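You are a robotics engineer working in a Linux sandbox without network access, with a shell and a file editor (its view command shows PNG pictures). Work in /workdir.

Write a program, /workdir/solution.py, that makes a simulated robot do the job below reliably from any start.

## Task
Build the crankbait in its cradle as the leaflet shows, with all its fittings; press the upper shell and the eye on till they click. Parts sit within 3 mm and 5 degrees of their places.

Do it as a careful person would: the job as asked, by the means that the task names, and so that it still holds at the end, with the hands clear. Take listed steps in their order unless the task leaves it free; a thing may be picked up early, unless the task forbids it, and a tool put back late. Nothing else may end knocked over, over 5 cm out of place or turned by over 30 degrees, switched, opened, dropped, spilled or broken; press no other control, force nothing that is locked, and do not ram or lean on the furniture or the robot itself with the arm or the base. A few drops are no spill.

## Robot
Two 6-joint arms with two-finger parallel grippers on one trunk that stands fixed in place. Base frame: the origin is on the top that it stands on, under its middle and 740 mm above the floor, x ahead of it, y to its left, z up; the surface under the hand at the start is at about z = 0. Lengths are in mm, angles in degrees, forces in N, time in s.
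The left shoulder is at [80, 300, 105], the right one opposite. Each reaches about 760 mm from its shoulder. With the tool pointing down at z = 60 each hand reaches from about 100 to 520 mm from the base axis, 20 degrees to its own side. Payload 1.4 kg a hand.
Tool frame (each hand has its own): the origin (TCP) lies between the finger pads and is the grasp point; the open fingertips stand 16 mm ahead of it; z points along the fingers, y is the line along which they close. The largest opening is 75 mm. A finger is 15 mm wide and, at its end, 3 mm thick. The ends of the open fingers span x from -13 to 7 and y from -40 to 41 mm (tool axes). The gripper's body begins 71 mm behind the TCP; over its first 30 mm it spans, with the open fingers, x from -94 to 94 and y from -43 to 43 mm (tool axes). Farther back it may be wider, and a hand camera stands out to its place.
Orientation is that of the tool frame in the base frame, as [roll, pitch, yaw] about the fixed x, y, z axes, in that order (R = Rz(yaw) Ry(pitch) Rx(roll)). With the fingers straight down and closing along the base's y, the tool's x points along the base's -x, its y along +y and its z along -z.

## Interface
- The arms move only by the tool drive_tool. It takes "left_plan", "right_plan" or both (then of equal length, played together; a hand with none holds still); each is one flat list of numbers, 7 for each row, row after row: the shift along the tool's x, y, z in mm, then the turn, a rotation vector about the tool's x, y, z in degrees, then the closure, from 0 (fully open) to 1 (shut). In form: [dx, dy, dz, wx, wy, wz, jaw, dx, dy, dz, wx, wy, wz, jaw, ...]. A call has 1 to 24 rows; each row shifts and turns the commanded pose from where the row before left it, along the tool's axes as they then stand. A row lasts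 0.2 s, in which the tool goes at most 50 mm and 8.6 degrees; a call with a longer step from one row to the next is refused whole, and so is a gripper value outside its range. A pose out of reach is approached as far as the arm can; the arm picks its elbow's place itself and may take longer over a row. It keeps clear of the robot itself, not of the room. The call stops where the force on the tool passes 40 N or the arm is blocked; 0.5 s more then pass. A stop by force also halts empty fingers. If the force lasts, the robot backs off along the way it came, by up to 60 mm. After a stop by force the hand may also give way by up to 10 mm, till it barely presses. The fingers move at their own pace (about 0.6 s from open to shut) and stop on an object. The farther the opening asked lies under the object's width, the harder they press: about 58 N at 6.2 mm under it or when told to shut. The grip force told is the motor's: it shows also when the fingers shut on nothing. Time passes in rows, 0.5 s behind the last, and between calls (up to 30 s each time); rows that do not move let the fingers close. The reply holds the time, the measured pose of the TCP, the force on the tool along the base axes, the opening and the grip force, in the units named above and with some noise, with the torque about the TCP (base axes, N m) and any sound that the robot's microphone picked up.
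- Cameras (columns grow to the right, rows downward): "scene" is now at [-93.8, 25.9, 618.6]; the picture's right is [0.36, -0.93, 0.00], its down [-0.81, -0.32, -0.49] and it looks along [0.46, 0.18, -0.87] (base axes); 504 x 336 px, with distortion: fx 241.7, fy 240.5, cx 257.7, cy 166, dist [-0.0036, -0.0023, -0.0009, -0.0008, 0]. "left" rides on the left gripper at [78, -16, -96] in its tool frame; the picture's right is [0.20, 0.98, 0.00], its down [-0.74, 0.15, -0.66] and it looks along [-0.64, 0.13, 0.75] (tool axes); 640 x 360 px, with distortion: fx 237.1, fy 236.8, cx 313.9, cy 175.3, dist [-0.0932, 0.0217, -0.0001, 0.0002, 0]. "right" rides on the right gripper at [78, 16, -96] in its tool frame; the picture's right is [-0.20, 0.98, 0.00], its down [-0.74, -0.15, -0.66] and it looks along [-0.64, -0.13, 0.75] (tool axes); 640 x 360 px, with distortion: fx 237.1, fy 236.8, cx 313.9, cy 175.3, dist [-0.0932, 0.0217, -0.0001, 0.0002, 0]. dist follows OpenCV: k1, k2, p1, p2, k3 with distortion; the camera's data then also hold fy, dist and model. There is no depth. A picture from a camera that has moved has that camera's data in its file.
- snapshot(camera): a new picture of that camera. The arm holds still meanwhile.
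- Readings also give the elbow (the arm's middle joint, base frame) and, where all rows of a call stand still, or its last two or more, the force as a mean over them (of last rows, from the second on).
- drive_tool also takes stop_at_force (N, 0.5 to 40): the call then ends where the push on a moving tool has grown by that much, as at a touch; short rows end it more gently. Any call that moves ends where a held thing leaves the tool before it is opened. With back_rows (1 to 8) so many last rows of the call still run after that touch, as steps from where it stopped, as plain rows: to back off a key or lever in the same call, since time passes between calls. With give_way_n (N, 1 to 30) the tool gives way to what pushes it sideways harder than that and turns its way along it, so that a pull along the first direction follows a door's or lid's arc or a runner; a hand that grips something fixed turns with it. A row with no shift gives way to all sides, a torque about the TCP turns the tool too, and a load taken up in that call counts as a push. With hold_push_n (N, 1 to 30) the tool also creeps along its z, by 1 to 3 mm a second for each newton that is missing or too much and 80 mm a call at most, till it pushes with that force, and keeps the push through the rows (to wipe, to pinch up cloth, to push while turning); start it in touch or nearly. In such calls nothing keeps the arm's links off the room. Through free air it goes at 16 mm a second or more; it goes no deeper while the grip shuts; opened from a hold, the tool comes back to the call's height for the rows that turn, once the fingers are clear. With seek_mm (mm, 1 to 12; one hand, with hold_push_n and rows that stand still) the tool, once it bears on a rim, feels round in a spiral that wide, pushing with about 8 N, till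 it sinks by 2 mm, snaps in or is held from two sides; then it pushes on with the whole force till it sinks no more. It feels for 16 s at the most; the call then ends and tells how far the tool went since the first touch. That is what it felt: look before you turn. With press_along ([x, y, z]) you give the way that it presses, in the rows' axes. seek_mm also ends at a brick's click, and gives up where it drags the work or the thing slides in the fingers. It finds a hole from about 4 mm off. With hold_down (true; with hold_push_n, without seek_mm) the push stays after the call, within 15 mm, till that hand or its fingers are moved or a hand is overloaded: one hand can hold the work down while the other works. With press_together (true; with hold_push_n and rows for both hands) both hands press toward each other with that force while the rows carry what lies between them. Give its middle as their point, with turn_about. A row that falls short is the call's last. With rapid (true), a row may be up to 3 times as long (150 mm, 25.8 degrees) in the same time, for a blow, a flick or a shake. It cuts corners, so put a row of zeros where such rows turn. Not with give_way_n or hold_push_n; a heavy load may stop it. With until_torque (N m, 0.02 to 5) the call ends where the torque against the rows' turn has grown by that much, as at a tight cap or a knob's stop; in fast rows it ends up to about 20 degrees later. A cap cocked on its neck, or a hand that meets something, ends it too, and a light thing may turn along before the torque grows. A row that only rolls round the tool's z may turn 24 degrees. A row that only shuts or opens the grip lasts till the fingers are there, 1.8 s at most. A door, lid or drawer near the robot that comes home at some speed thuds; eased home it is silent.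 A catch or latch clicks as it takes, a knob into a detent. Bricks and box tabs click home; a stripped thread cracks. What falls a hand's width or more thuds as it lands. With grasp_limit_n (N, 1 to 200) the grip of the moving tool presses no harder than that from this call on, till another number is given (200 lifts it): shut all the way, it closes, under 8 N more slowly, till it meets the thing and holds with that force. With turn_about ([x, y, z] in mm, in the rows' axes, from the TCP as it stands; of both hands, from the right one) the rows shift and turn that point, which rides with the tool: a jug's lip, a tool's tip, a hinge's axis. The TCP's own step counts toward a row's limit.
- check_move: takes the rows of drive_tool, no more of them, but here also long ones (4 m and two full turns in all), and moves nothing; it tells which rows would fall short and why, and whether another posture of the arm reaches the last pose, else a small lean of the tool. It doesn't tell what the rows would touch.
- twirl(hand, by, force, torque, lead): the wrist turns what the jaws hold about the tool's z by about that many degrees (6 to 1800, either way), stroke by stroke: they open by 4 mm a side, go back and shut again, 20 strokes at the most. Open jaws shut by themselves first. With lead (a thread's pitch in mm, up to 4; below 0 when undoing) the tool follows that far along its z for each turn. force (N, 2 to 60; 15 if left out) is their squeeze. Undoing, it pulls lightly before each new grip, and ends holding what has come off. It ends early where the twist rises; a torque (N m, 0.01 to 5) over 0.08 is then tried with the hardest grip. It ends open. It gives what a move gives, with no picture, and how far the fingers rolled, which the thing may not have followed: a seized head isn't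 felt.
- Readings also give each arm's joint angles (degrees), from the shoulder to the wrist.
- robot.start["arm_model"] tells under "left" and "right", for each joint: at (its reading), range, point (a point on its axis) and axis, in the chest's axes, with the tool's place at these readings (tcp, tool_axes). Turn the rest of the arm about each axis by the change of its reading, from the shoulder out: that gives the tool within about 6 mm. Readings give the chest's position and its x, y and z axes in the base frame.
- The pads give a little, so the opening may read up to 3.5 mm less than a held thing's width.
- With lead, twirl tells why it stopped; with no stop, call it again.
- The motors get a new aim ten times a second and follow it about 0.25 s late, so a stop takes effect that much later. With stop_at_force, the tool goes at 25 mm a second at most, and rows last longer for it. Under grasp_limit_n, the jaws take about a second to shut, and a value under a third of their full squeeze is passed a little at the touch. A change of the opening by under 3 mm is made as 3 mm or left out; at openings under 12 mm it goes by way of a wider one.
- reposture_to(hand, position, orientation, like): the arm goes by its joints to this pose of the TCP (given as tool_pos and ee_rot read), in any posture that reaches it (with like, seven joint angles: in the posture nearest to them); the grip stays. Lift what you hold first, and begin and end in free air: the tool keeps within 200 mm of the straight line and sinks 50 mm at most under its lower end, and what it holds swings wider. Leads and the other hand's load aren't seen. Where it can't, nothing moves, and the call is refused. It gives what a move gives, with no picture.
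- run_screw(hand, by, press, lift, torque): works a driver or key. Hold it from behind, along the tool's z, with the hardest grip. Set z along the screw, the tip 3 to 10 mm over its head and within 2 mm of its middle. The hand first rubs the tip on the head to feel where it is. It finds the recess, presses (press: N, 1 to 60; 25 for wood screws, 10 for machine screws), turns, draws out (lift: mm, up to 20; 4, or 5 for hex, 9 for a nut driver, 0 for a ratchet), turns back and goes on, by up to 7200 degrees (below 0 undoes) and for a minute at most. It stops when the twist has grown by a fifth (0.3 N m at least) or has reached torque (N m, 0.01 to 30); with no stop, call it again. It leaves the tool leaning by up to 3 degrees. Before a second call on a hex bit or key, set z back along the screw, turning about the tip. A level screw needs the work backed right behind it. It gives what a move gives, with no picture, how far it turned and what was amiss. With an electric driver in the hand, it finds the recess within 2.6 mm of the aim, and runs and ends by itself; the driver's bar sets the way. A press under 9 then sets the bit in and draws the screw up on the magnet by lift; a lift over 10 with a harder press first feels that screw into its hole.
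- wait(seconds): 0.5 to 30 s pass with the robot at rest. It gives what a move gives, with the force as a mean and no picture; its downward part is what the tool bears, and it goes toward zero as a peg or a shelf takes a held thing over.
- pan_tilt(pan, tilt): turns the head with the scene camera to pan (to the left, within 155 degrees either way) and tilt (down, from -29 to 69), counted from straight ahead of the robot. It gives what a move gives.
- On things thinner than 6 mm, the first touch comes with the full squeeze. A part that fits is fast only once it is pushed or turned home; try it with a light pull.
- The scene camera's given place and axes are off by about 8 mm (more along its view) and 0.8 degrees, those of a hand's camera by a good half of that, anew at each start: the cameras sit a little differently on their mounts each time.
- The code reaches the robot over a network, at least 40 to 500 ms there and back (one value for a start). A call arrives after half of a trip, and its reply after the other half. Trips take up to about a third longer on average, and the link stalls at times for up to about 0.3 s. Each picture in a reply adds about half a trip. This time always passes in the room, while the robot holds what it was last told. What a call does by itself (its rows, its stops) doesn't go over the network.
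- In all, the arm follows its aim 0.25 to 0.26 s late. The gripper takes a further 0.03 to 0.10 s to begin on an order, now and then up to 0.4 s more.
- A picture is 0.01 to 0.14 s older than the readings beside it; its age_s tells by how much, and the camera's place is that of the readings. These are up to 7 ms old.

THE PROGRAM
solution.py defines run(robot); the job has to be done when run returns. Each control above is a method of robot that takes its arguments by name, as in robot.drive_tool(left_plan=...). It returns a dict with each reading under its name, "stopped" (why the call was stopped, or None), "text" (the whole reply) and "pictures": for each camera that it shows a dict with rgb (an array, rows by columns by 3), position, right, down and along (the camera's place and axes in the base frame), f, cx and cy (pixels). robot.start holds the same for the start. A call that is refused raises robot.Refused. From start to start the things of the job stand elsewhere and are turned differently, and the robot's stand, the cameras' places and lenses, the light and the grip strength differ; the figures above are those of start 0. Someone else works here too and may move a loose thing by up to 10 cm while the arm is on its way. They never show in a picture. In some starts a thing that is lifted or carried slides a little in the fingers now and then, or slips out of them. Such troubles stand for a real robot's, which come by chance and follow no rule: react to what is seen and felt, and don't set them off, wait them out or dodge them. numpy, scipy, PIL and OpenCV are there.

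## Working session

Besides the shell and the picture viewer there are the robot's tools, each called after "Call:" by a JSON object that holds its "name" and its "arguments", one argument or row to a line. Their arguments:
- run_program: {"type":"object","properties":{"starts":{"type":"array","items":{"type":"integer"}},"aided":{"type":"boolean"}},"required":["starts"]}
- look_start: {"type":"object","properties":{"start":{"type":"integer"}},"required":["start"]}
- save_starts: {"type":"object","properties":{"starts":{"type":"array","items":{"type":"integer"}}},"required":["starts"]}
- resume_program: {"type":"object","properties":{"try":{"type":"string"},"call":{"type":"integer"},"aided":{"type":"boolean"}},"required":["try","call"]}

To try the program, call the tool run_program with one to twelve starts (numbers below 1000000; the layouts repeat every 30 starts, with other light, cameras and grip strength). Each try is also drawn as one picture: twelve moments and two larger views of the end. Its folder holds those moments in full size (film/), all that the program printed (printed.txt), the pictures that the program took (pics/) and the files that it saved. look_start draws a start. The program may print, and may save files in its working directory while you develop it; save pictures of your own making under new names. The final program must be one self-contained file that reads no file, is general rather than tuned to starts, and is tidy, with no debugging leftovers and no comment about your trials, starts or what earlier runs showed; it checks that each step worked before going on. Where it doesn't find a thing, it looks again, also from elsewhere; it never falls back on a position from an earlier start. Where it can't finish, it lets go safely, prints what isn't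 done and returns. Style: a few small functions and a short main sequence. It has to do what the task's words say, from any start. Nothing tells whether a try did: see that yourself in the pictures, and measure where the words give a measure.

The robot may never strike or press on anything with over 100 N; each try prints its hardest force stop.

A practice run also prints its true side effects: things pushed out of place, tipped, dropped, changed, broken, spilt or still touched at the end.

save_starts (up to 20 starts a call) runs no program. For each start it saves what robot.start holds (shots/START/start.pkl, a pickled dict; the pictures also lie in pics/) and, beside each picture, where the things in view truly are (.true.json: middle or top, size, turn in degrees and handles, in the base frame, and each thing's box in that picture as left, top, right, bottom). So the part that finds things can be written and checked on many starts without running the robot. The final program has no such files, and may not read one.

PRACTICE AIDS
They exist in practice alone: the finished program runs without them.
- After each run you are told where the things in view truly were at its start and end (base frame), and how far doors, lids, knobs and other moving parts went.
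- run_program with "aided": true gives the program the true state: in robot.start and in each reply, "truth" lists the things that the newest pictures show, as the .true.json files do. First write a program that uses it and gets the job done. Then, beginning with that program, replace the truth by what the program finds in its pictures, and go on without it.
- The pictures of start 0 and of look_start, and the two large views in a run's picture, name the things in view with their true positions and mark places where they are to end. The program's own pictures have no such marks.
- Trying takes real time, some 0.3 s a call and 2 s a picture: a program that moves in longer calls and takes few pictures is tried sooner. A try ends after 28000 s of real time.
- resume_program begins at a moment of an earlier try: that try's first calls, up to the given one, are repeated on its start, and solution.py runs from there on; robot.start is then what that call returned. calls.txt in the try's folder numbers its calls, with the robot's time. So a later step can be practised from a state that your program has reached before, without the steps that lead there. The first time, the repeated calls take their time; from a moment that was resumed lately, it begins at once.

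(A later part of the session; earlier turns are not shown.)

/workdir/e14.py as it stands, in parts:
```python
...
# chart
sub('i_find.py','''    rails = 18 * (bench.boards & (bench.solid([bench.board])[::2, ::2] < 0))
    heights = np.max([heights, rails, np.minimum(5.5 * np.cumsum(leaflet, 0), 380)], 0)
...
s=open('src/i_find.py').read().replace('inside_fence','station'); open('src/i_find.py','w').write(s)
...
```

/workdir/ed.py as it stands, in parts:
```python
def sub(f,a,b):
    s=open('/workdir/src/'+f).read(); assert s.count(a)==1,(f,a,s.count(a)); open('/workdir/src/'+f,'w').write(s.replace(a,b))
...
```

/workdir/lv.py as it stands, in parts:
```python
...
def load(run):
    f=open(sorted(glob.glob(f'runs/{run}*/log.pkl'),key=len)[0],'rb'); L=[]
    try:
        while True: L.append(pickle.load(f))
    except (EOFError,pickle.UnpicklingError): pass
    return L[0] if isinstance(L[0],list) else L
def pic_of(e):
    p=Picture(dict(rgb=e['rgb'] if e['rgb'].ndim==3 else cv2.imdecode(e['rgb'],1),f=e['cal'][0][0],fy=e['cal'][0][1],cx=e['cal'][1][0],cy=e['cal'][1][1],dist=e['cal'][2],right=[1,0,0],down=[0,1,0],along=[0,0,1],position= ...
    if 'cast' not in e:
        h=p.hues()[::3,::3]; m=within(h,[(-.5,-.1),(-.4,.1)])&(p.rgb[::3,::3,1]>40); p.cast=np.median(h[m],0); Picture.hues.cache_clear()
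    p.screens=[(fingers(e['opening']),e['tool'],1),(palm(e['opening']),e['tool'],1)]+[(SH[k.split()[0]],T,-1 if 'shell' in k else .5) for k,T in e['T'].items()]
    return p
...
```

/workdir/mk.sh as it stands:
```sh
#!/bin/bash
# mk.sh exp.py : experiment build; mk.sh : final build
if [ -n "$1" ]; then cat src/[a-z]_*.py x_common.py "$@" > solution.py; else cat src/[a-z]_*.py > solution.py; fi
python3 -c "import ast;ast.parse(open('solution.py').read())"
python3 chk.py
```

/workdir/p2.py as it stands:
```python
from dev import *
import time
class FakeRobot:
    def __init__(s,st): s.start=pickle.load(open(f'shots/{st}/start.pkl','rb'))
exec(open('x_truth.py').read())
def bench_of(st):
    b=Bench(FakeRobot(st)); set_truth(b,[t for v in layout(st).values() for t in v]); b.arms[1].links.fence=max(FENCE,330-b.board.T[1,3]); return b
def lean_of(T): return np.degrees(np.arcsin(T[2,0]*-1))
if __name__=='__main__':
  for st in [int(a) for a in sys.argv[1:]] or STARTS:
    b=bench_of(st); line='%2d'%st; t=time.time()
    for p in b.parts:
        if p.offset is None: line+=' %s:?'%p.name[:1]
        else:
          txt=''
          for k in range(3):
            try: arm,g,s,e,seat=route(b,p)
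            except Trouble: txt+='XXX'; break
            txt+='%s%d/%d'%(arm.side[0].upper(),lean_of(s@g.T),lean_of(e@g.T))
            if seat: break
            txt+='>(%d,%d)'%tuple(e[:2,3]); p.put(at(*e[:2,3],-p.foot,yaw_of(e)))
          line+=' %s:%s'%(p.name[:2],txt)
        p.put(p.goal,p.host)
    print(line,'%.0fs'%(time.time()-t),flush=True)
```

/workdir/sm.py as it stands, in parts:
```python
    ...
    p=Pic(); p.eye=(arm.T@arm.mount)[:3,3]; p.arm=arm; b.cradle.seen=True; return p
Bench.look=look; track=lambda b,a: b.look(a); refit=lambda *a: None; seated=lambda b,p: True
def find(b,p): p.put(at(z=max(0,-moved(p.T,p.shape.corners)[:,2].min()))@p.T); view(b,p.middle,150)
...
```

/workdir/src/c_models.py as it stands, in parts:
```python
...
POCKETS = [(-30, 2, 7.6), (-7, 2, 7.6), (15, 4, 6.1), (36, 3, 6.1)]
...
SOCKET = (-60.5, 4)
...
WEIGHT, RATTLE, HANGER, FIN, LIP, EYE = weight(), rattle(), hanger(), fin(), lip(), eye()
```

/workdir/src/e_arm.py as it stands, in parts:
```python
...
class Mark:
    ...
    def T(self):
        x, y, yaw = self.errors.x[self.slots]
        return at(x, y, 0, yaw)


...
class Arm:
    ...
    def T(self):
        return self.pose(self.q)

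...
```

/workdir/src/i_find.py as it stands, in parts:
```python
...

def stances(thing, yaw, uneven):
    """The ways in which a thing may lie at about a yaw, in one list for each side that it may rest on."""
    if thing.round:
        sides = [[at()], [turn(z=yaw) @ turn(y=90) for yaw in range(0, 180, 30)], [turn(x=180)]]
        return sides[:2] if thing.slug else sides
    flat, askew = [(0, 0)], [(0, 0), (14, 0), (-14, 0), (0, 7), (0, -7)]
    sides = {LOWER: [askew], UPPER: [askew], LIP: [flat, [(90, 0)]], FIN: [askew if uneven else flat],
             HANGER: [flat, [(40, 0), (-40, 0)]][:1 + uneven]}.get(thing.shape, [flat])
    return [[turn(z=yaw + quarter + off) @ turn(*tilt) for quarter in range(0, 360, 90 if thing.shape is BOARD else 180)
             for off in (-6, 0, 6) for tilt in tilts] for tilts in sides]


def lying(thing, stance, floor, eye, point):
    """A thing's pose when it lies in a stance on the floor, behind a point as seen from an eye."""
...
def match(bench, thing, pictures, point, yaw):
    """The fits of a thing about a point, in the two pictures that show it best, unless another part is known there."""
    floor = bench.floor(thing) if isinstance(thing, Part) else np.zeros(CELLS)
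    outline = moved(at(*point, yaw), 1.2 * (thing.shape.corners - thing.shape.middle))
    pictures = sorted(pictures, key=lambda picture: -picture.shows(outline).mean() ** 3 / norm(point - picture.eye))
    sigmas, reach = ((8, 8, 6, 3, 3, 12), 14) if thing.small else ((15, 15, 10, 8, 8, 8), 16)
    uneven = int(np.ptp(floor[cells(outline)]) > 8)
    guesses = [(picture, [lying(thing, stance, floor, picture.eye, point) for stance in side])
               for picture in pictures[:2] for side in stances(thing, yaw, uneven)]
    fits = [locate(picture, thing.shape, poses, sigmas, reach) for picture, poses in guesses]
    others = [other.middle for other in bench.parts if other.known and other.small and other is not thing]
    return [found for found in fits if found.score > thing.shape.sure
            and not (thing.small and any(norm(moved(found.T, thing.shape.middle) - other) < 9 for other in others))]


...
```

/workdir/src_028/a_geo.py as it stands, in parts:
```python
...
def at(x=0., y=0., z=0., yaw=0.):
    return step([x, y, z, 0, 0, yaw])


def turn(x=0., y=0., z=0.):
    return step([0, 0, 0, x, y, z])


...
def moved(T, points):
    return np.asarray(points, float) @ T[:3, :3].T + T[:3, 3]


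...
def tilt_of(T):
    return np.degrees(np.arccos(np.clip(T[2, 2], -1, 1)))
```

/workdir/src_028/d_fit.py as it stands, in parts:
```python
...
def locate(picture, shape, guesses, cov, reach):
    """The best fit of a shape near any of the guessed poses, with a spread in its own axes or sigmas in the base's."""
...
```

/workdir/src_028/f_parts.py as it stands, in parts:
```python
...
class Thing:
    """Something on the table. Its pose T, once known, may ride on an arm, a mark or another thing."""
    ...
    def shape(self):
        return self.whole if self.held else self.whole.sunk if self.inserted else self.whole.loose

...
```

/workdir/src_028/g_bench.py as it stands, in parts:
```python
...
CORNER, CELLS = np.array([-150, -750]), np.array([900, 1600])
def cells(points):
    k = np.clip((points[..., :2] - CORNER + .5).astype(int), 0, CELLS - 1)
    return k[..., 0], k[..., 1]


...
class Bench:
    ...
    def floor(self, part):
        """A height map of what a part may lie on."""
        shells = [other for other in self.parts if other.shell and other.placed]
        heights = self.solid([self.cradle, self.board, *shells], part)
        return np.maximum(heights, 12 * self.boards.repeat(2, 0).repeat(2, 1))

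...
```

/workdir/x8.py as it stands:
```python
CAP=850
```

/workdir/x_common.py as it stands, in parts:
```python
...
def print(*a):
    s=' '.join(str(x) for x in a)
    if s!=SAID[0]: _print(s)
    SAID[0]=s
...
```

```bash
cd /workdir && (python sm.py 11 > v/sm11.txt 2>&1 &) ; for s in 132 127 130; do cut -c1-300 runs/028_start$s/printed.txt | head -14; echo; done; python lv.py 028_start131 173 270 n | cut -c1-175 | head -48
```

```text
#63 lower shell; #99 weight 1; #134 weight 2; #173 rattle 1; seat- seat- the rattle 1 is not where it was; trying again
the left arm does not reach there; trying again
#292 rattle 2; #330 hanger 1; #356 hanger 2; #383 lip; #413 fin; #444 upper shell; aside   #519  heard: snap
#520 eye;   #562  heard: snap
#564 cpu 264 rss ['296']

#57 lower shell; #89 weight 1; work- work- #146 weight 2; #180 rattle 1; the rattle 1 is not where it was; trying again
#231 rattle 2; work- #281 hanger 1; hook- #323 hanger 2; #348 lip; #375 fin; #407 upper shell; work- work-   #467  heard: snap
#468 eye; pres- pres- pres- the left arm was stopped on its way; trying again
no fingertip gets there; trying again
the left arm was stopped on its way; trying again
no fingertip gets there; trying again
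the left arm was stopped on its way; trying again
no fingertip gets there; trying again
#637 upper shell; #637 eye; the left arm was stopped on its way; trying again
no fingertip gets there; trying again
the left arm was stopped on its way; trying again
no fingertip gets there; trying again
Stopped: the eye would not go in. Not done: eye
#683 cpu 316 rss ['329']

  #60  (right hand): the arm was blocked (forearm
#65 lower shell; aside the fingers did not get down to the lower shell; trying again
aside   #131  (right hand): the arm was blocked (forearm
the right arm was stopped on its way; trying again
#172 weight 1; #207 weight 2; #241 rattle 1; #287 rattle 2; #320 hanger 1; seat- #360 hanger 2; #390 lip; #417 fin; #447 upper shell; work-   #507  heard: snap
#508 eye; pres- pres-   #570  heard: snap
#572 cpu 217 rss ['270']

#173 weight 1 view<seated<g l tip [283.6 145.5  83.8] o24.7 F0.2 cbl fit [288.8 152.7  13.2] y0.5 t5.5 s1.00 n140 true [293, 151, 23] y122 t0
  >> seated True
#175 weight 2 view<examine<find l tip [200.7 -61.6  58.8] o24.7 F0.1 b fit [233.1 -66.9   4.9] y-46.9 t90.6 s0.95 n79 true [228, -67, 7] y79 t90
#177 weight 2 view<examine<find l tip [216.2 -63.9  62.7] o24.7 F0.1 cbl fit [233.8 -65.8   6.8] y-95.8 t90.0 s0.74 n76 true [228, -67, 7] y79 t90
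#180 weight 2 refit<pick<advance l tip [222.8 -61.4  38.8] o24.7 F0.1 cbl fit [233.2 -65.3   6.9] y21.0 t90.0 s0.00 n0 true [131, -15, 7] y29 t90
#183 weight 2 view<examine<find l tip [203.3 -66.2  62.2] o24.7 F-0.2 b fit [209.5 101.6  15.2] y-153.2 t90.2 s1.00 n15 true [293, 151, 23] y122 t0
#185 weight 2 view<examine<find l tip [206.4  76.2  65.2] o24.7 F0.5 cbl fit [513.2 -30.    5.2] y80.0 t89.9 s1.00 n26 true [293, 151, 23] y122 t0
#189 weight 2 view<examine<find r tip [488.3  -0.8  57.6] o25.1 F1.8 b fit [ 414.5 -102.7   21.3] y141.0 t89.9 s0.11 n80 true [293, 151, 23] y122 t0
#191 weight 2 view<examine<find r tip [431.7   5.3  43.7] o25.1 F1.1 cbl fit [451.1 170.5  13.8] y-25.1 t90.8 s0.56 n80 true [293, 151, 23] y122 t0
#195 weight 2 view<examine<find l tip [456.8 173.5  73.5] o24.7 F1.6 c fit [380.9 192.   17.6] y-161.3 t90.4 s0.52 n68 true [293, 151, 23] y122 t0
#197 weight 2 view<survey<take_stock l tip [325.7  21.1 149.8] o24.7 F0.6 cbl 
#199 weight 2 view<survey<take_stock l tip [207.6 470.7 150. ] o24.7 F0.2 cl 
#202 weight 2 view<survey<take_stock l tip [440.9 517.3 149.3] o24.7 F-0.9  
#204 weight 2 view<survey<take_stock l tip [446.6 221.6 142.8] o24.7 F-0.2 cl 
#206 weight 2 view<survey<take_stock l tip [184.9 145.6  94. ] o24.7 F-0.1 cbl 
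#208 weight 2 view<survey<take_stock l tip [191.8 390.7  91.6] o24.7 F0.4  
#210 weight 2 view<survey<take_stock l tip [ 93.6 483.  105.5] o24.7 F-0.4  
#212 weight 2 view<survey<take_stock l tip [499.3 342.4 150.1] o24.7 F-1.9 cl 
#214 weight 2 view<survey<take_stock l tip [347.1 611.4 145.2] o24.7 F-1.4  
#216 weight 2 view<survey<take_stock l tip [ 90.2  63.5 154.2] o24.7 F-0.2 cb 
#220 weight 2 view<survey<take_stock r tip [ 369.6 -296.8  162.4] o25.1 F0.3 b 
#222 weight 2 view<survey<take_stock r tip [ 239.1 -172.8  121. ] o25.1 F-0.2 b fit [ 386.9 -144.2   24.3] y-65.8 t90.0 s0.15 n80 true [131, -15, 7] y29 t90
#224 weight 2 view<survey<take_stock r tip [ 184.  -345.   117.3] o25.1 F0.7 b 
#227 weight 2 view<survey<take_stock r tip [ 488.  -186.4  152.9] o25.1 F0.0 b 
#229 weight 2 view<survey<take_stock r tip [ 138.7 -412.2   95.3] o25.1 F0.8  
#231 weight 2 view<examine<find r tip [143.3  -3.9  61.3] o25.1 F-0.9 b fit [130.9 -21.3   5.4] y10.3 t90.2 s0.97 n82 true [131, -15, 7] y29 t90
#233 weight 2 view<examine<find r tip [136.  -13.5  59.5] o25.1 F0.4 c fit [131.  -20.9   7.1] y-79.0 t92.7 s0.89 n78 true [131, -15, 7] y29 t90
#236 weight 2 refit<pick<advance r tip [126.3 -11.9  42.7] o25.1 F0.4 cl fit [120.1   0.    6.9] y111.5 t90.0 s0.79 n77 true [131, -15, 7] y29 t90
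#239 weight 2 refit<pick<advance r tip [126.7 -11.7  24.4] o25.1 F0.2 c fit [120.    0.8   6.9] y130.1 t90.0 s0.71 n77 true [131, -15, 7] y29 t90
#242 weight 2 pick<advance<advance r tip [126.3  -8.6   7.5] o12.5 F1.0 cl 
#244 weight 2 track<pick<advance r tip [126.2  -8.7  42.9] o12.5 F-1.5 cl fit [121.4   1.4  44.9] y-47.9 t95.6 s0.51 n73 true [131, -13, 42] y28 t90
#246 weight 2 track<hover<insert r tip [308.4 153.9  62.7] o12.5 F-1.1 cl fit [308.4 153.7  50.6] y-59.2 t0.5 s0.87 n89 true [314, 151, 64] y131 t180
#248 weight 2 watch<line_up<work_in r tip [312.  152.5  35.7] o12.5 F-0.4 cl 
#250 weight 2 watch<line_up<work_in r tip [309.7 154.2  37.2] o12.5 F0.3 cl 
#252 weight 2 watch<line_up<work_in r tip [311.4 152.8  38.4] o12.5 F-0.4 cl 
#254 weight 2 watch<line_up<work_in r tip [311.7 153.4  39.5] o12.5 F-0.5 cl 
#257 weight 2 watch<work_in<g r tip [311.1 153.7  31.5] o12.5 F-0.8 cl 
#259 weight 2 watch<work_in<g r tip [311.5 154.6  29.2] o12.5 F0.6 cl 
  >> work_in True [-0.9 -0.2  3.7] q [ 44.  46.  78.  44.  48. 109.]
#264 weight 2 view<seated<g r tip [275.2  74.2  55.5] o24.7 F-0.7 cbl 
#268 weight 2 view<seated<g l tip [309.3 144.5  87.5] o24.7 F0.8 cbl fit [312.  152.6  13.5] y0.5 t5.4 s0.99 n140 true [317, 151, 23] y131 t180
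  >> seated True
```

```bash
cd /workdir && python lv.py 028_start132 180 292 n | cut -c1-175 | head -62; cat v/sm11.txt | tail -3 | cut -c1-600
```

```text
#180 rattle 1 view<examine<find r tip [486.2 -91.9  88.4] o24.7 F-1.5 cbl fit [483.2 -81.9  13.3] y-2.7 t2.4 s0.89 n92 true [481, -86, 22] y-135 t0
#183 rattle 1 refit<pick<advance r tip [485.3 -81.1  64.9] o24.7 F1.1 b fit [483.5 -81.4  12. ] y-77.7 t0.0 s1.00 n64 true [481, -86, 22] y-135 t0
#187 rattle 1 refit<pick<advance r tip [483.5 -82.4  39.6] o24.7 F-1.3 b fit [483.4 -81.2  12. ] y-77.0 t0.0 s0.84 n92 true [481, -86, 22] y-135 t0
#192 rattle 1 pick<advance<advance r tip [485.8 -79.4  24.6] o9.6 F-0.2 b 
#194 rattle 1 track<pick<advance r tip [487.9 -79.   59.1] o9.6 F-0.3 b fit [488.2 -80.8  46.3] y-77.1 t0.7 s1.00 n27 true [486, -85, 59] y-135 t0
#197 rattle 1 track<hover<insert r tip [291.1 140.7  69.5] o9.6 F-0.2 cbl fit [288.  140.9  57.1] y-176.4 t3.9 s1.00 n43 true [291, 138, 70] y126 t1
#199 rattle 1 watch<line_up<work_in r tip [291.2 142.4  41.7] o9.6 F0.5 cbl 
#201 rattle 1 watch<line_up<work_in r tip [292.  142.   39.4] o9.6 F0.2 cbl 
#204 rattle 1 watch<work_in<g r tip [292.1 143.8  35. ] o9.6 F-0.6 cbl 
#206 rattle 1 watch<work_in<g r tip [293.5 144.1  33.2] o9.6 F3.6 cbl 
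  >> work_in True [-1.4 -1.7  7. ] q [  73.   39.   76.   56.  111. -109.]
#214 rattle 1 view<seated<g l tip [309.3 143.1  67.5] o24.4 F0.8 cbl 
#216 rattle 1 view<seated<g l tip [296.1 145.5  96.4] o24.4 F0.4 cbl fit [291.3 141.6  12.4] y3.6 t9.0 s0.69 n122 true [286, 140, 30] y115 t45
#219 rattle 1 view<seated<g l tip [374.3 126.4  79.4] o24.4 F-1.3 cl fit [292.9 142.7  13.1] y4.5 t14.0 s0.65 n192 true [286, 140, 30] y115 t45
  >> seated False
#221 rattle 1 view<examine<find l tip [304.3 161.3  86.1] o24.4 F1.1 cl fit [277.8 143.5  30.4] y19.5 t89.9 s0.57 n76 true [286, 140, 30] y115 t45
#223 rattle 1 view<examine<find l tip [293.7 141.9  69.1] o24.4 F0.4 bl fit [403.3 -96.2  21.1] y143.0 t89.8 s0.65 n62 true [240, -53, 10] y89 t0
#225 rattle 1 view<examine<find l tip [274.  158.3  96.5] o24.4 F-1.4 cbl fit [280.8 129.8  23.1] y31.8 t88.0 s0.77 n83 true [286, 140, 30] y115 t45
#227 rattle 1 view<examine<find l tip [340.7  72.1  73.9] o24.4 F0.5 cbl fit [276.7 143.8  30.5] y5.8 t89.5 s0.78 n84 true [286, 140, 30] y115 t45
#229 rattle 1 view<examine<find l tip [301.4 147.7  64.4] o24.4 F-0.3 cbl fit [274.4 144.6  26.3] y169.4 t92.8 s0.44 n65 true [286, 140, 30] y115 t45
#231 rattle 1 view<seated<g l tip [303.3 148.7  65.5] o24.4 F-1.6 cbl 
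#233 rattle 1 view<seated<g l tip [293.9 146.8  96.1] o24.4 F-0.5 cbl fit [291.4 141.3  12.2] y3.6 t9.9 s0.65 n118 true [286, 140, 30] y115 t45
#236 rattle 1 view<seated<g l tip [368.4 102.5  80.2] o24.4 F-0.5 cbl fit [292.8 142.7  13.2] y4.7 t14.4 s0.62 n189 true [286, 140, 30] y115 t45
  >> seated False
#239 rattle 1 refit<pick<advance l tip [290.7 139.7  61.8] o24.4 F0.3 cbl fit [288.8 143.7  16.5] y2.5 t11.9 s0.00 n0 true [286, 140, 30] y115 t45
#242 rattle 1 view<examine<find l tip [303.5 142.3  58.5] o24.4 F1.5 cbl fit [272.4 139.3  29.7] y108.9 t90.0 s0.58 n63 true [286, 140, 30] y115 t45
#244 rattle 1 view<examine<find l tip [273.  135.6  76.1] o24.4 F-0.9 cbl fit [274.8 138.5  25.7] y86.1 t89.7 s0.89 n64 true [286, 140, 30] y115 t45
#247 rattle 1 refit<pick<advance l tip [288.  143.5  62.3] o24.4 F0.4 cbl fit [274.4 143.3  29.5] y174.5 t90.0 s0.62 n71 true [286, 140, 30] y115 t45
#250 rattle 1 view<examine<find l tip [299.3 138.3  64.2] o24.4 F1.1 cbl fit [274.5 139.5  26.5] y-157.4 t90.8 s0.62 n65 true [286, 140, 30] y115 t45
#252 rattle 1 view<examine<find l tip [275.5 135.1  69.1] o24.4 F0.9 cbl fit [275.  138.7  25.4] y-58.8 t89.8 s0.83 n68 true [286, 140, 30] y115 t45
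#255 rattle 1 refit<pick<advance l tip [288.1 143.5  63.6] o24.4 F-0.2 cbl fit [274.4 143.4  29.5] y29.9 t90.0 s0.62 n72 true [286, 140, 30] y115 t45
#258 rattle 1 view<examine<find l tip [299.8 139.   65.1] o24.4 F0.6 cbl fit [272.  139.7  30.2] y-83.0 t90.0 s0.63 n62 true [286, 140, 30] y115 t45
#260 rattle 1 view<examine<find l tip [274.2 134.   68.4] o24.4 F-0.1 cbl fit [274.9 138.7  25.6] y-162.9 t90.3 s0.79 n69 true [286, 140, 30] y115 t45
#263 rattle 1 refit<pick<advance l tip [282.5 143.9  67.4] o24.4 F-0.9 cbl fit [288.2 140.5  19.6] y-22.8 t17.4 s0.93 n65 true [286, 140, 30] y115 t45
#265 rattle 1 refit<pick<advance l tip [285.6 145.2  47.6] o24.4 F-1.3 cbl fit [283.9 138.7  17.2] y-22.6 t18.4 s0.51 n64 true [286, 140, 30] y115 t45
#267 rattle 1 refit<pick<advance l tip [280.7 143.2  46.2] o24.4 F-0.8 cbl fit [284.5 138.2  18.2] y-22.6 t18.4 s0.78 n62 true [286, 140, 30] y115 t45
#270 rattle 1 pick<advance<advance l tip [283.3 143.2  28.5] o9.6 F0.4 cbl 
#272 rattle 1 track<pick<advance l tip [283.7 142.9  64.9] o9.6 F-0.4 cbl fit [292.9 138.2  58.3] y-19.0 t43.0 s1.00 n47 true [286, 140, 68] y122 t46
#274 rattle 1 track<hover<insert l tip [290.1 142.1  59.8] o9.6 F-0.7 cbl fit [292.2 143.6  49.2] y32.1 t10.5 s0.79 n48 true [293, 141, 62] y180 t30
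#276 rattle 1 watch<line_up<work_in l tip [289.4 141.7  39.4] o9.6 F0.3 cbl 
#278 rattle 1 watch<line_up<work_in l tip [289.3 141.   37.9] o9.4 F0.2 cbl 
#280 rattle 1 watch<line_up<work_in l tip [288.6 141.3  38.1] o9.6 F-0.8 cbl 
#283 rattle 1 watch<work_in<g l tip [287.9 141.3  31.7] o9.6 F0.2 cbl 
#285 rattle 1 watch<work_in<g l tip [285.6 140.   28.1] o9.6 F0.0 cbl 
  >> work_in True [-4.6  0.5  3.7] q [ 17.  24. 103.  70.  70.  48.]
#290 rattle 1 view<seated<g l tip [304.1 139.3  62.8] o21.6 F-0.8 cbl 
#292 rattle 1 view<seated<g l tip [358.4  94.2  78.5] o21.6 F0.1 cbl fit [289.2 142.4  13.1] y2.9 t4.6 s0.99 n140 true [291, 141, 23] y178 t0
  >> seated True
lower shell; lower shell; weight 1; weight 1; weight 2; 
```

```bash
cd /workdir && cat > t29.py <<'E'
from lv import *
np.set_printoptions(precision=1,linewidth=200)
def go(run,ns,shape,name,z):
    L=load(run)
    for e in L:
        if e['kind']=='look' and e['n'] in ns:
            p=pic_of(e); p.screens=[s for s in p.screens if s[0] not in (RATTLE,WEIGHT,EYE)]
            host=e['T']['upper shell' if name=='eye' else 'lower shell']
            point=moved(host,[*SOCKET,18] if name=='eye' else [*POCKETS[2][:2],6])
            th=Thing('x',shape); floor=np.full(CELLS,z,np.float32); out=[]
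            for side in ([at()],[turn(z=y)@turn(y=90) for y in range(0,180,30)],[turn(z=y)@turn(y=45) for y in range(0,360,45)]):
                f=locate(p,th.shape,[lying(th,s,floor,p.eye,point) for s in side],(8,8,6,3,3,12),14)
                out.append('%.2f t%.0f %s'%(f.score,tilt_of(f.T),f.T[:3,2]))
            print(e['n'],' | '.join(out),moved(f.T,th.shape.middle))
go('028_start132',[214,216,219,221,223,225,227,229,242,244,250,252],RATTLE,'rattle',24)
go('028_start127',[507,510,519],EYE,'eye',38)
E
python t29.py | cut -c1-170; python lv.py 028_start132 201 229 vn >/dev/null
```

```text
214 0.71 t5 [-0.  -0.1  1. ] | 0.32 t90 [ 1.  -0.1  0. ] | 0.83 t44 [-0.7 -0.   0.7] [284.6 142.2  33.2]
216 0.73 t14 [-0.1  0.2  1. ] | 0.78 t88 [0.9 0.3 0. ] | 0.82 t55 [0.7 0.4 0.6] [291.2 147.9  42.6]
219 0.80 t19 [-0.1 -0.3  0.9] | 0.85 t90 [-0.9  0.4 -0. ] | 0.86 t43 [-0.7 -0.   0.7] [286.4 142.4  29.7]
221 0.41 t0 [ 0. -0.  1.] | 0.57 t90 [ 1.  -0.1  0. ] | 0.92 t46 [ 0.7 -0.2  0.7] [286.1 142.   35.2]
223 0.42 t5 [ 0.1 -0.1  1. ] | 0.49 t86 [ 1.  -0.   0.1] | 0.39 t44 [ 0.7 -0.2  0.7] [286.  141.4  38.2]
225 0.21 t3 [0.1 0.  1. ] | 0.71 t90 [ 0.7  0.7 -0. ] | 0.93 t44 [-0.7 -0.   0.7] [286.  143.8  31.1]
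227 0.74 t10 [-0.1 -0.2  1. ] | 0.78 t90 [ 1.  -0.1  0. ] | 0.84 t52 [ 0.8 -0.2  0.6] [291.3 141.1  36.8]
229 0.89 t20 [-0.1 -0.3  0.9] | 0.39 t91 [-0.9  0.3 -0. ] | 0.91 t43 [-0.7 -0.   0.7] [285.  141.9  32.1]
242 0.65 t7 [-0.   0.1  1. ] | 0.27 t90 [0.9 0.4 0. ] | 0.86 t43 [-0.7 -0.1  0.7] [284.6 143.   32.6]
244 0.70 t12 [-0.1  0.2  1. ] | 0.79 t89 [1.  0.3 0. ] | 0.82 t46 [0.6 0.3 0.7] [289.6 144.4  33.5]
250 0.64 t8 [-0.   0.1  1. ] | 0.26 t90 [ 0.9  0.5 -0. ] | 0.82 t44 [-0.7 -0.1  0.7] [284.3 143.   33.1]
252 0.67 t12 [-0.1  0.2  1. ] | 0.66 t91 [ 1.   0.3 -0. ] | 0.84 t49 [0.7 0.3 0.7] [290.1 145.   34.9]
507 0.83 t3 [ 0. -0.  1.] | 0.60 t90 [-1.   0.3 -0. ] | 0.52 t42 [-0.4 -0.5  0.7] [211.3 190.4  39.9]
510 0.86 t5 [-0.1 -0.   1. ] | 0.63 t89 [ 1.  -0.2  0. ] | 0.63 t36 [-0.6 -0.1  0.8] [218.5 192.5  34.3]
519 0.29 t2 [-0. -0.  1.] | 0.41 t87 [ 1.  -0.2  0.1] | 0.48 t46 [-0.5 -0.5  0.7] [203.5 187.2  49.4]
```

View /workdir/v/a.png

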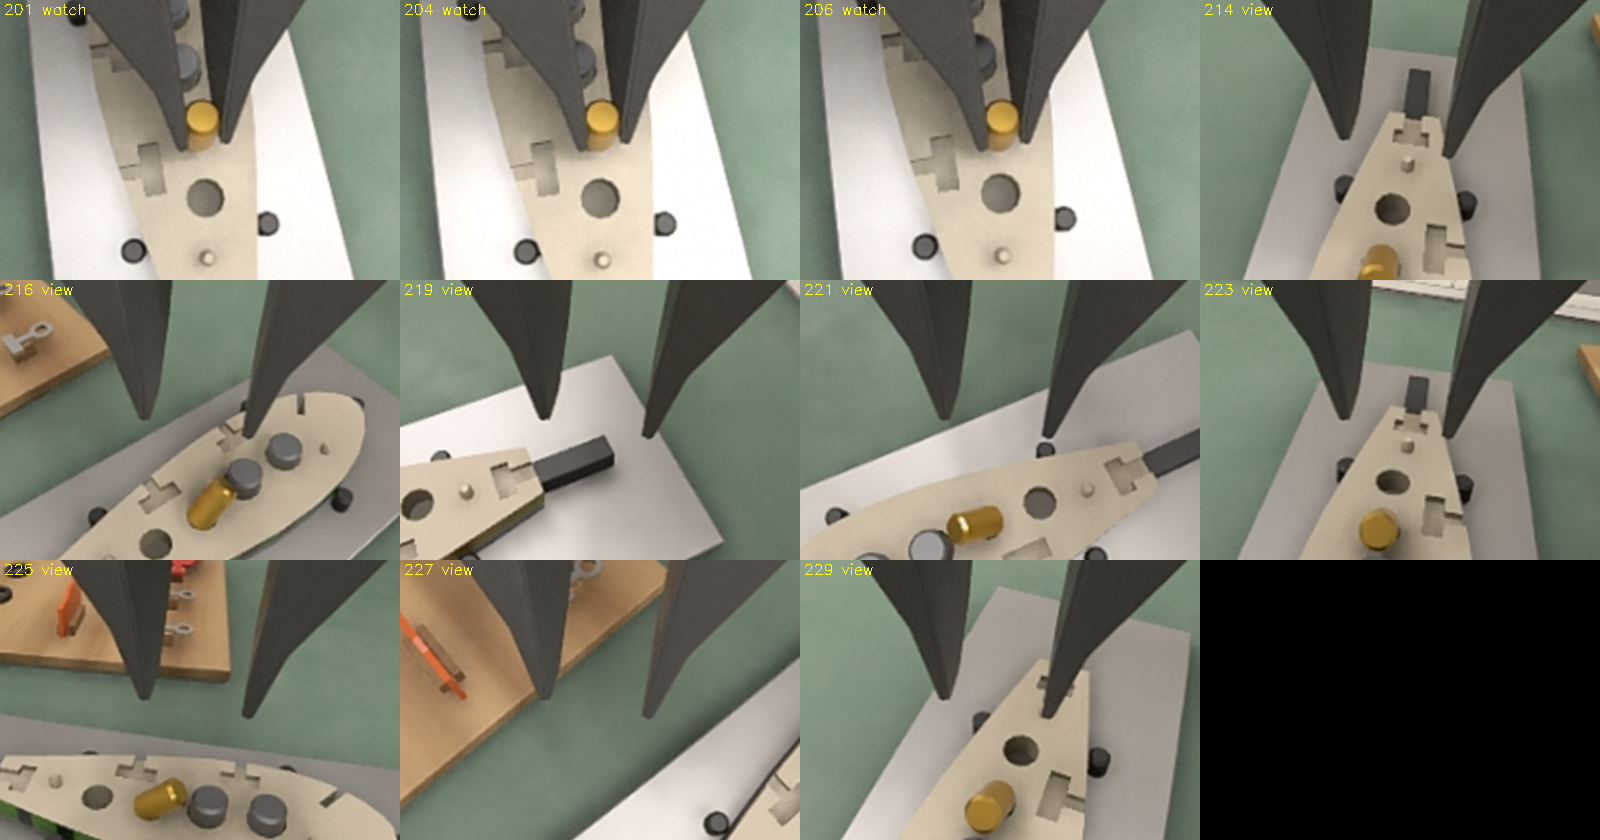

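```bash
cd /workdir && python - <<'E'
from ed import *
sub('i_find.py','''        sides = [[at()], [turn(z=yaw) @ turn(y=90) for yaw in range(0, 180, 30)], [turn(x=180)]]
        return sides[:2] if thing.slug else sides
''','''        fallen = [turn(z=yaw) @ turn(y=90) for yaw in range(0, 180, 30)]
        leaning = [turn(z=yaw) @ turn(y=45) for yaw in range(0, 360, 45)]
        return [[at()], fallen] + [[turn(x=180)]] * (not thing.slug) + [leaning] * in_pocket
''')
sub('i_find.py','def stances(thing, yaw, uneven):','def stances(thing, yaw, under):')
sub('i_find.py','''    """The ways in which a thing may lie at about a yaw, in one list for each side that it may rest on."""
''','''    """The ways in which a thing may lie at about a yaw on these heights, in one list for each side it may rest on."""
    uneven, on_shell = int(np.ptp(under) > 8), int(np.median(under) > 22)
''')
sub('i_find.py','[leaning] * in_pocket','[leaning] * on_shell')
sub('i_find.py','''    uneven = int(np.ptp(floor[cells(outline)]) > 8)
''','')
sub('i_find.py','stances(thing, yaw, uneven)]','stances(thing, yaw, floor[cells(outline)])]')
E
grep -n "stances" src/*.py; cat v/sm11.txt | tail -3 | cut -c1-700; python lv.py 028_start127 180 231 n | cut -c1-175 | head -14;  python lv.py 028_start131 376 414 n | cut -c1-175 | head -12; python lv.py 028_start130 330 360 n | cut -c1-175 | head -22
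```

```text
src/i_find.py:112:def stances(thing, yaw, under):
src/i_find.py:144:               for picture in pictures[:2] for side in stances(thing, yaw, floor[cells(outline)])]
lower shell; lower shell; weight 1; weight 1; weight 2; weight 2; weight 2; rattle 1; rattle 1; lower shell; rattle 1; rattle 1; rattle 2; rp0.0 rattle 2; hanger 1; hanger 1; hanger 2; rp0.0 hanger 2; lip; rp0.0 lip; fin; rp0.0 fin; upper shell; 
#180 weight 2 view<seated<g l tip [259.3 175.8  90.6] o60.3 F1.9 cbl fit [266.  185.8  13.5] y-1.0 t5.3 s0.95 n140 true [258, 189, 23] y-25 t0
  >> seated True
#184 rattle 1 view<examine<find r tip [ 318.1 -265.7   83.3] o24.4 F1.8 b fit [ 299.2 -234.    13.9] y-4.0 t1.6 s1.00 n64 true [295, -232, 22] y172 t0
#186 rattle 1 view<examine<find r tip [ 293.6 -240.6   85.6] o24.4 F0.5 bl fit [ 298.8 -233.9   12. ] y-3.1 t0.5 s0.97 n92 true [295, -232, 22] y172 t0
#189 rattle 1 refit<pick<advance r tip [ 297.5 -232.2   61.5] o24.4 F0.1 b fit [ 302.3 -243.6   12. ] y-108.1 t0.0 s0.18 n43 true [325, -227, 22] y171 t0
#192 rattle 1 view<examine<find r tip [ 291.  -260.2   75.2] o24.4 F-0.7 b fit [ 323.4 -244.1   19.9] y-100.7 t90.4 s0.31 n77 true [325, -227, 22] y171 t0
#194 rattle 1 view<examine<find r tip [ 410.2 -253.2   71.4] o24.4 F-1.4 b fit [ 329.4 -228.6   12.5] y6.4 t1.7 s0.97 n92 true [325, -227, 22] y171 t0
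#197 rattle 1 refit<pick<advance r tip [ 331.6 -227.9   62.2] o24.4 F-0.1 b fit [ 328.7 -229.2   12. ] y-68.6 t0.0 s1.00 n64 true [325, -227, 22] y171 t0
#199 rattle 1 refit<pick<advance r tip [ 328.  -227.1   41.5] o24.4 F-0.6 b fit [ 328.6 -229.1   12. ] y-68.6 t0.0 s1.00 n64 true [325, -227, 22] y171 t0
#202 rattle 1 pick<advance<advance r tip [ 326.8 -227.2   24.2] o9.6 F-0.4 b 
#204 rattle 1 track<pick<advance r tip [ 329.1 -227.7   58.8] o9.6 F-0.4 b fit [ 330.2 -230.1   46.6] y-68.6 t0.1 s1.00 n46 true [327, -228, 57] y171 t0
#206 rattle 1 track<hover<insert r tip [286.5 187.9  65.3] o9.6 F1.2 cl fit [288.7 186.2  53.1] y-45.5 t1.5 s1.00 n46 true [281, 189, 64] y-166 t1
#208 rattle 1 watch<line_up<work_in r tip [284.7 189.7  37.8] o9.6 F-0.2 cl 
#210 rattle 1 watch<line_up<work_in r tip [284.6 189.8  39.2] o9.6 F-0.3 cl 
#376 rattle 2 view<seated<g l tip [349.1 149.9  82.8] o21.7 F-0.2 cbl fit [355.5 155.5  13.1] y0.7 t3.8 s0.99 n140 true [360, 152, 23] y115 t0
  >> seated True
#379 hanger 1 refit<pick<advance l tip [274.9 -29.5  61.1] o24.7 F-1.1 cbl fit [294.3 -35.4  22.3] y-98.4 t0.0 s0.97 n157 true [288, -37, 23] y-99 t0
#381 hanger 1 refit<pick<advance l tip [269.7 -31.9  37.2] o24.7 F0.0 cbl fit [294.2 -35.2  22.3] y-98.2 t0.0 s0.28 n166 true [288, -37, 23] y-99 t0
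#384 hanger 1 view<examine<find l tip [301.3  -7.6  67.5] o24.7 F1.0 cb fit [294.4 -35.   21.4] y-98.0 t1.2 s0.88 n166 true [288, -37, 23] y-99 t0
#386 hanger 1 view<examine<find l tip [279.4 -31.6  71.2] o24.7 F-1.0 cb fit [282.4 -37.2  13.8] y70.1 t3.0 s0.53 n166 true [288, -37, 23] y-99 t0
#388 hanger 1 view<examine<find l tip [283.3 -31.9  84.6] o24.7 F-0.1 b fit [  86.7 -204.2   -0. ] y173.5 t18.6 s0.00 n0 true [280, -87, 23] y-99 t0
#392 hanger 1 refit<pick<advance r tip [277.7 -32.6  64.6] o24.7 F1.5 bl fit [294.9 -35.3  21.9] y-98.1 t0.1 s1.00 n166 true [288, -37, 23] y-99 t0
#394 hanger 1 refit<pick<advance r tip [275.9 -32.8  38.4] o24.7 F-0.2 bl fit [295.2 -35.5  21.9] y-98.3 t0.2 s0.84 n166 true [288, -37, 23] y-99 t0
#397 hanger 1 pick<advance<advance r tip [276.7 -32.2  22.2] o11.0 F0.8 cbl 
#399 hanger 1 track<pick<advance r tip [276.9 -33.2  56.7] o11.0 F-1.0 bl fit [295.6 -36.   56.5] y-99.0 t0.9 s0.97 n96 true [288, -38, 58] y-100 t2
#401 hanger 1 track<hover<insert r tip [298.1 114.2  59.9] o11.0 F-1.4 cl fit [298.1 133.1  59.9] y-0.4 t0.2 s0.93 n96 true [303, 120, 61] y-1 t1
#331 hanger 1 track<pick<advance l tip [230.   33.5  57.7] o11.0 F0.0 cbl fit [250.   33.   60.1] y-92.6 t4.4 s0.86 n141 true [244, 28, 60] y-94 t1
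#334 hanger 1 track<hover<insert l tip [343.8 247.8  59.8] o11.0 F0.0 cl fit [348.3 228.4  60.2] y-168.3 t2.5 s0.89 n140 true [356, 232, 61] y-170 t5
#337 hanger 1 watch<line_up<hook_in l tip [343.3 254.3  32.2] o10.9 F-0.6 cl 
#339 hanger 1 watch<line_up<hook_in l tip [341.8 252.8  30.2] o10.9 F0.6 cl 
#341 hanger 1 watch<line_up<hook_in l tip [343.  253.4  31.3] o10.9 F-0.7 cl 
#343 hanger 1 watch<hook_in<g l tip [340.7 249.   20.9] o10.9 F4.0 cl 
  >> hook_in True [0.9 0.5 1.1] q [ -7.   3. 127.  47.  74.  97.]
#348 hanger 1 view<seated<g l tip [342.7 242.6  82.1] o22.9 F-0.5 cl 
#350 hanger 1 view<seated<g l tip [395.7 310.8  59.8] o22.9 F1.2 cl fit [346.7 230.7  19.1] y-166.4 t13.9 s0.54 n227 true [353, 233, 22] y-166 t0
#352 hanger 1 view<seated<g l tip [345.5 248.7  79.4] o22.9 F-0.2 cbl fit [346.8 229.2  21.2] y-165.5 t9.8 s0.64 n491 true [353, 233, 22] y-166 t0
  >> seated False
#354 hanger 1 view<examine<find l tip [347.1 222.8  79.7] o22.9 F-1.5 cbl fit [344.7 232.7  38.9] y-167.2 t34.2 s0.81 n166 true [353, 233, 22] y-166 t0
#356 hanger 1 view<examine<find l tip [345.4 230.1  83.6] o22.9 F-0.6 cl fit [344.7 232.7  38.9] y-167.2 t34.2 s0.00 n0 true [353, 233, 22] y-166 t0
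#358 hanger 1 view<seated<g l tip [342.6 243.3  82. ] o22.9 F2.0 cl 
#360 hanger 1 view<seated<g l tip [342.3 243.7  83.1] o22.9 F0.6 cbl fit [346.4 229.8  22.1] y-165.4 t2.3 s0.72 n332 true [353, 233, 22] y-166 t0
  >> seated True
```

```bash
cd /workdir && sed -i 's/if f.f_code.co_name==.pick.: g=/if f.f_code.co_name=="pick": g=/; s/^Bench.look=look;/Bench.look=look; in_socket=lambda *a: True;/' sm.py && sleep 45; tail -4 v/sm11.txt | cut -c1-500; timeout 400 python sm.py 7 2>&1 | tail -4 | cut -c1-600; ./mk.sh x8.py; awk 'length>120' src/*.py; cp -r src src_029; cp solution.py sol_029.py
```

```text
  File "/workdir/src/d_fit.py", line 174, in fit
    points, uv, normals, tints = picture.edges(shape, T)
                                 ^^^^^^^^^^^^^
AttributeError: 'Pic' object has no attribute 'edges'
lower shell; lower shell; weight 1; rp0.0 weight 1; weight 2; weight 2; rattle 1; rattle 1; lower shell; rattle 1; rattle 1; rattle 2; rattle 2; hanger 1; hanger 1; hanger 2; rp0.0 hanger 2; lip; rp0.0 lip; fin; rp0.0 fin; upper shell; rp0.0 upper shell; eye; rp0.0 eye; rp0.0 
 7 252 fence 485 parked room 12.786738417256927 [ 305.76 -389.26  544.18]
```

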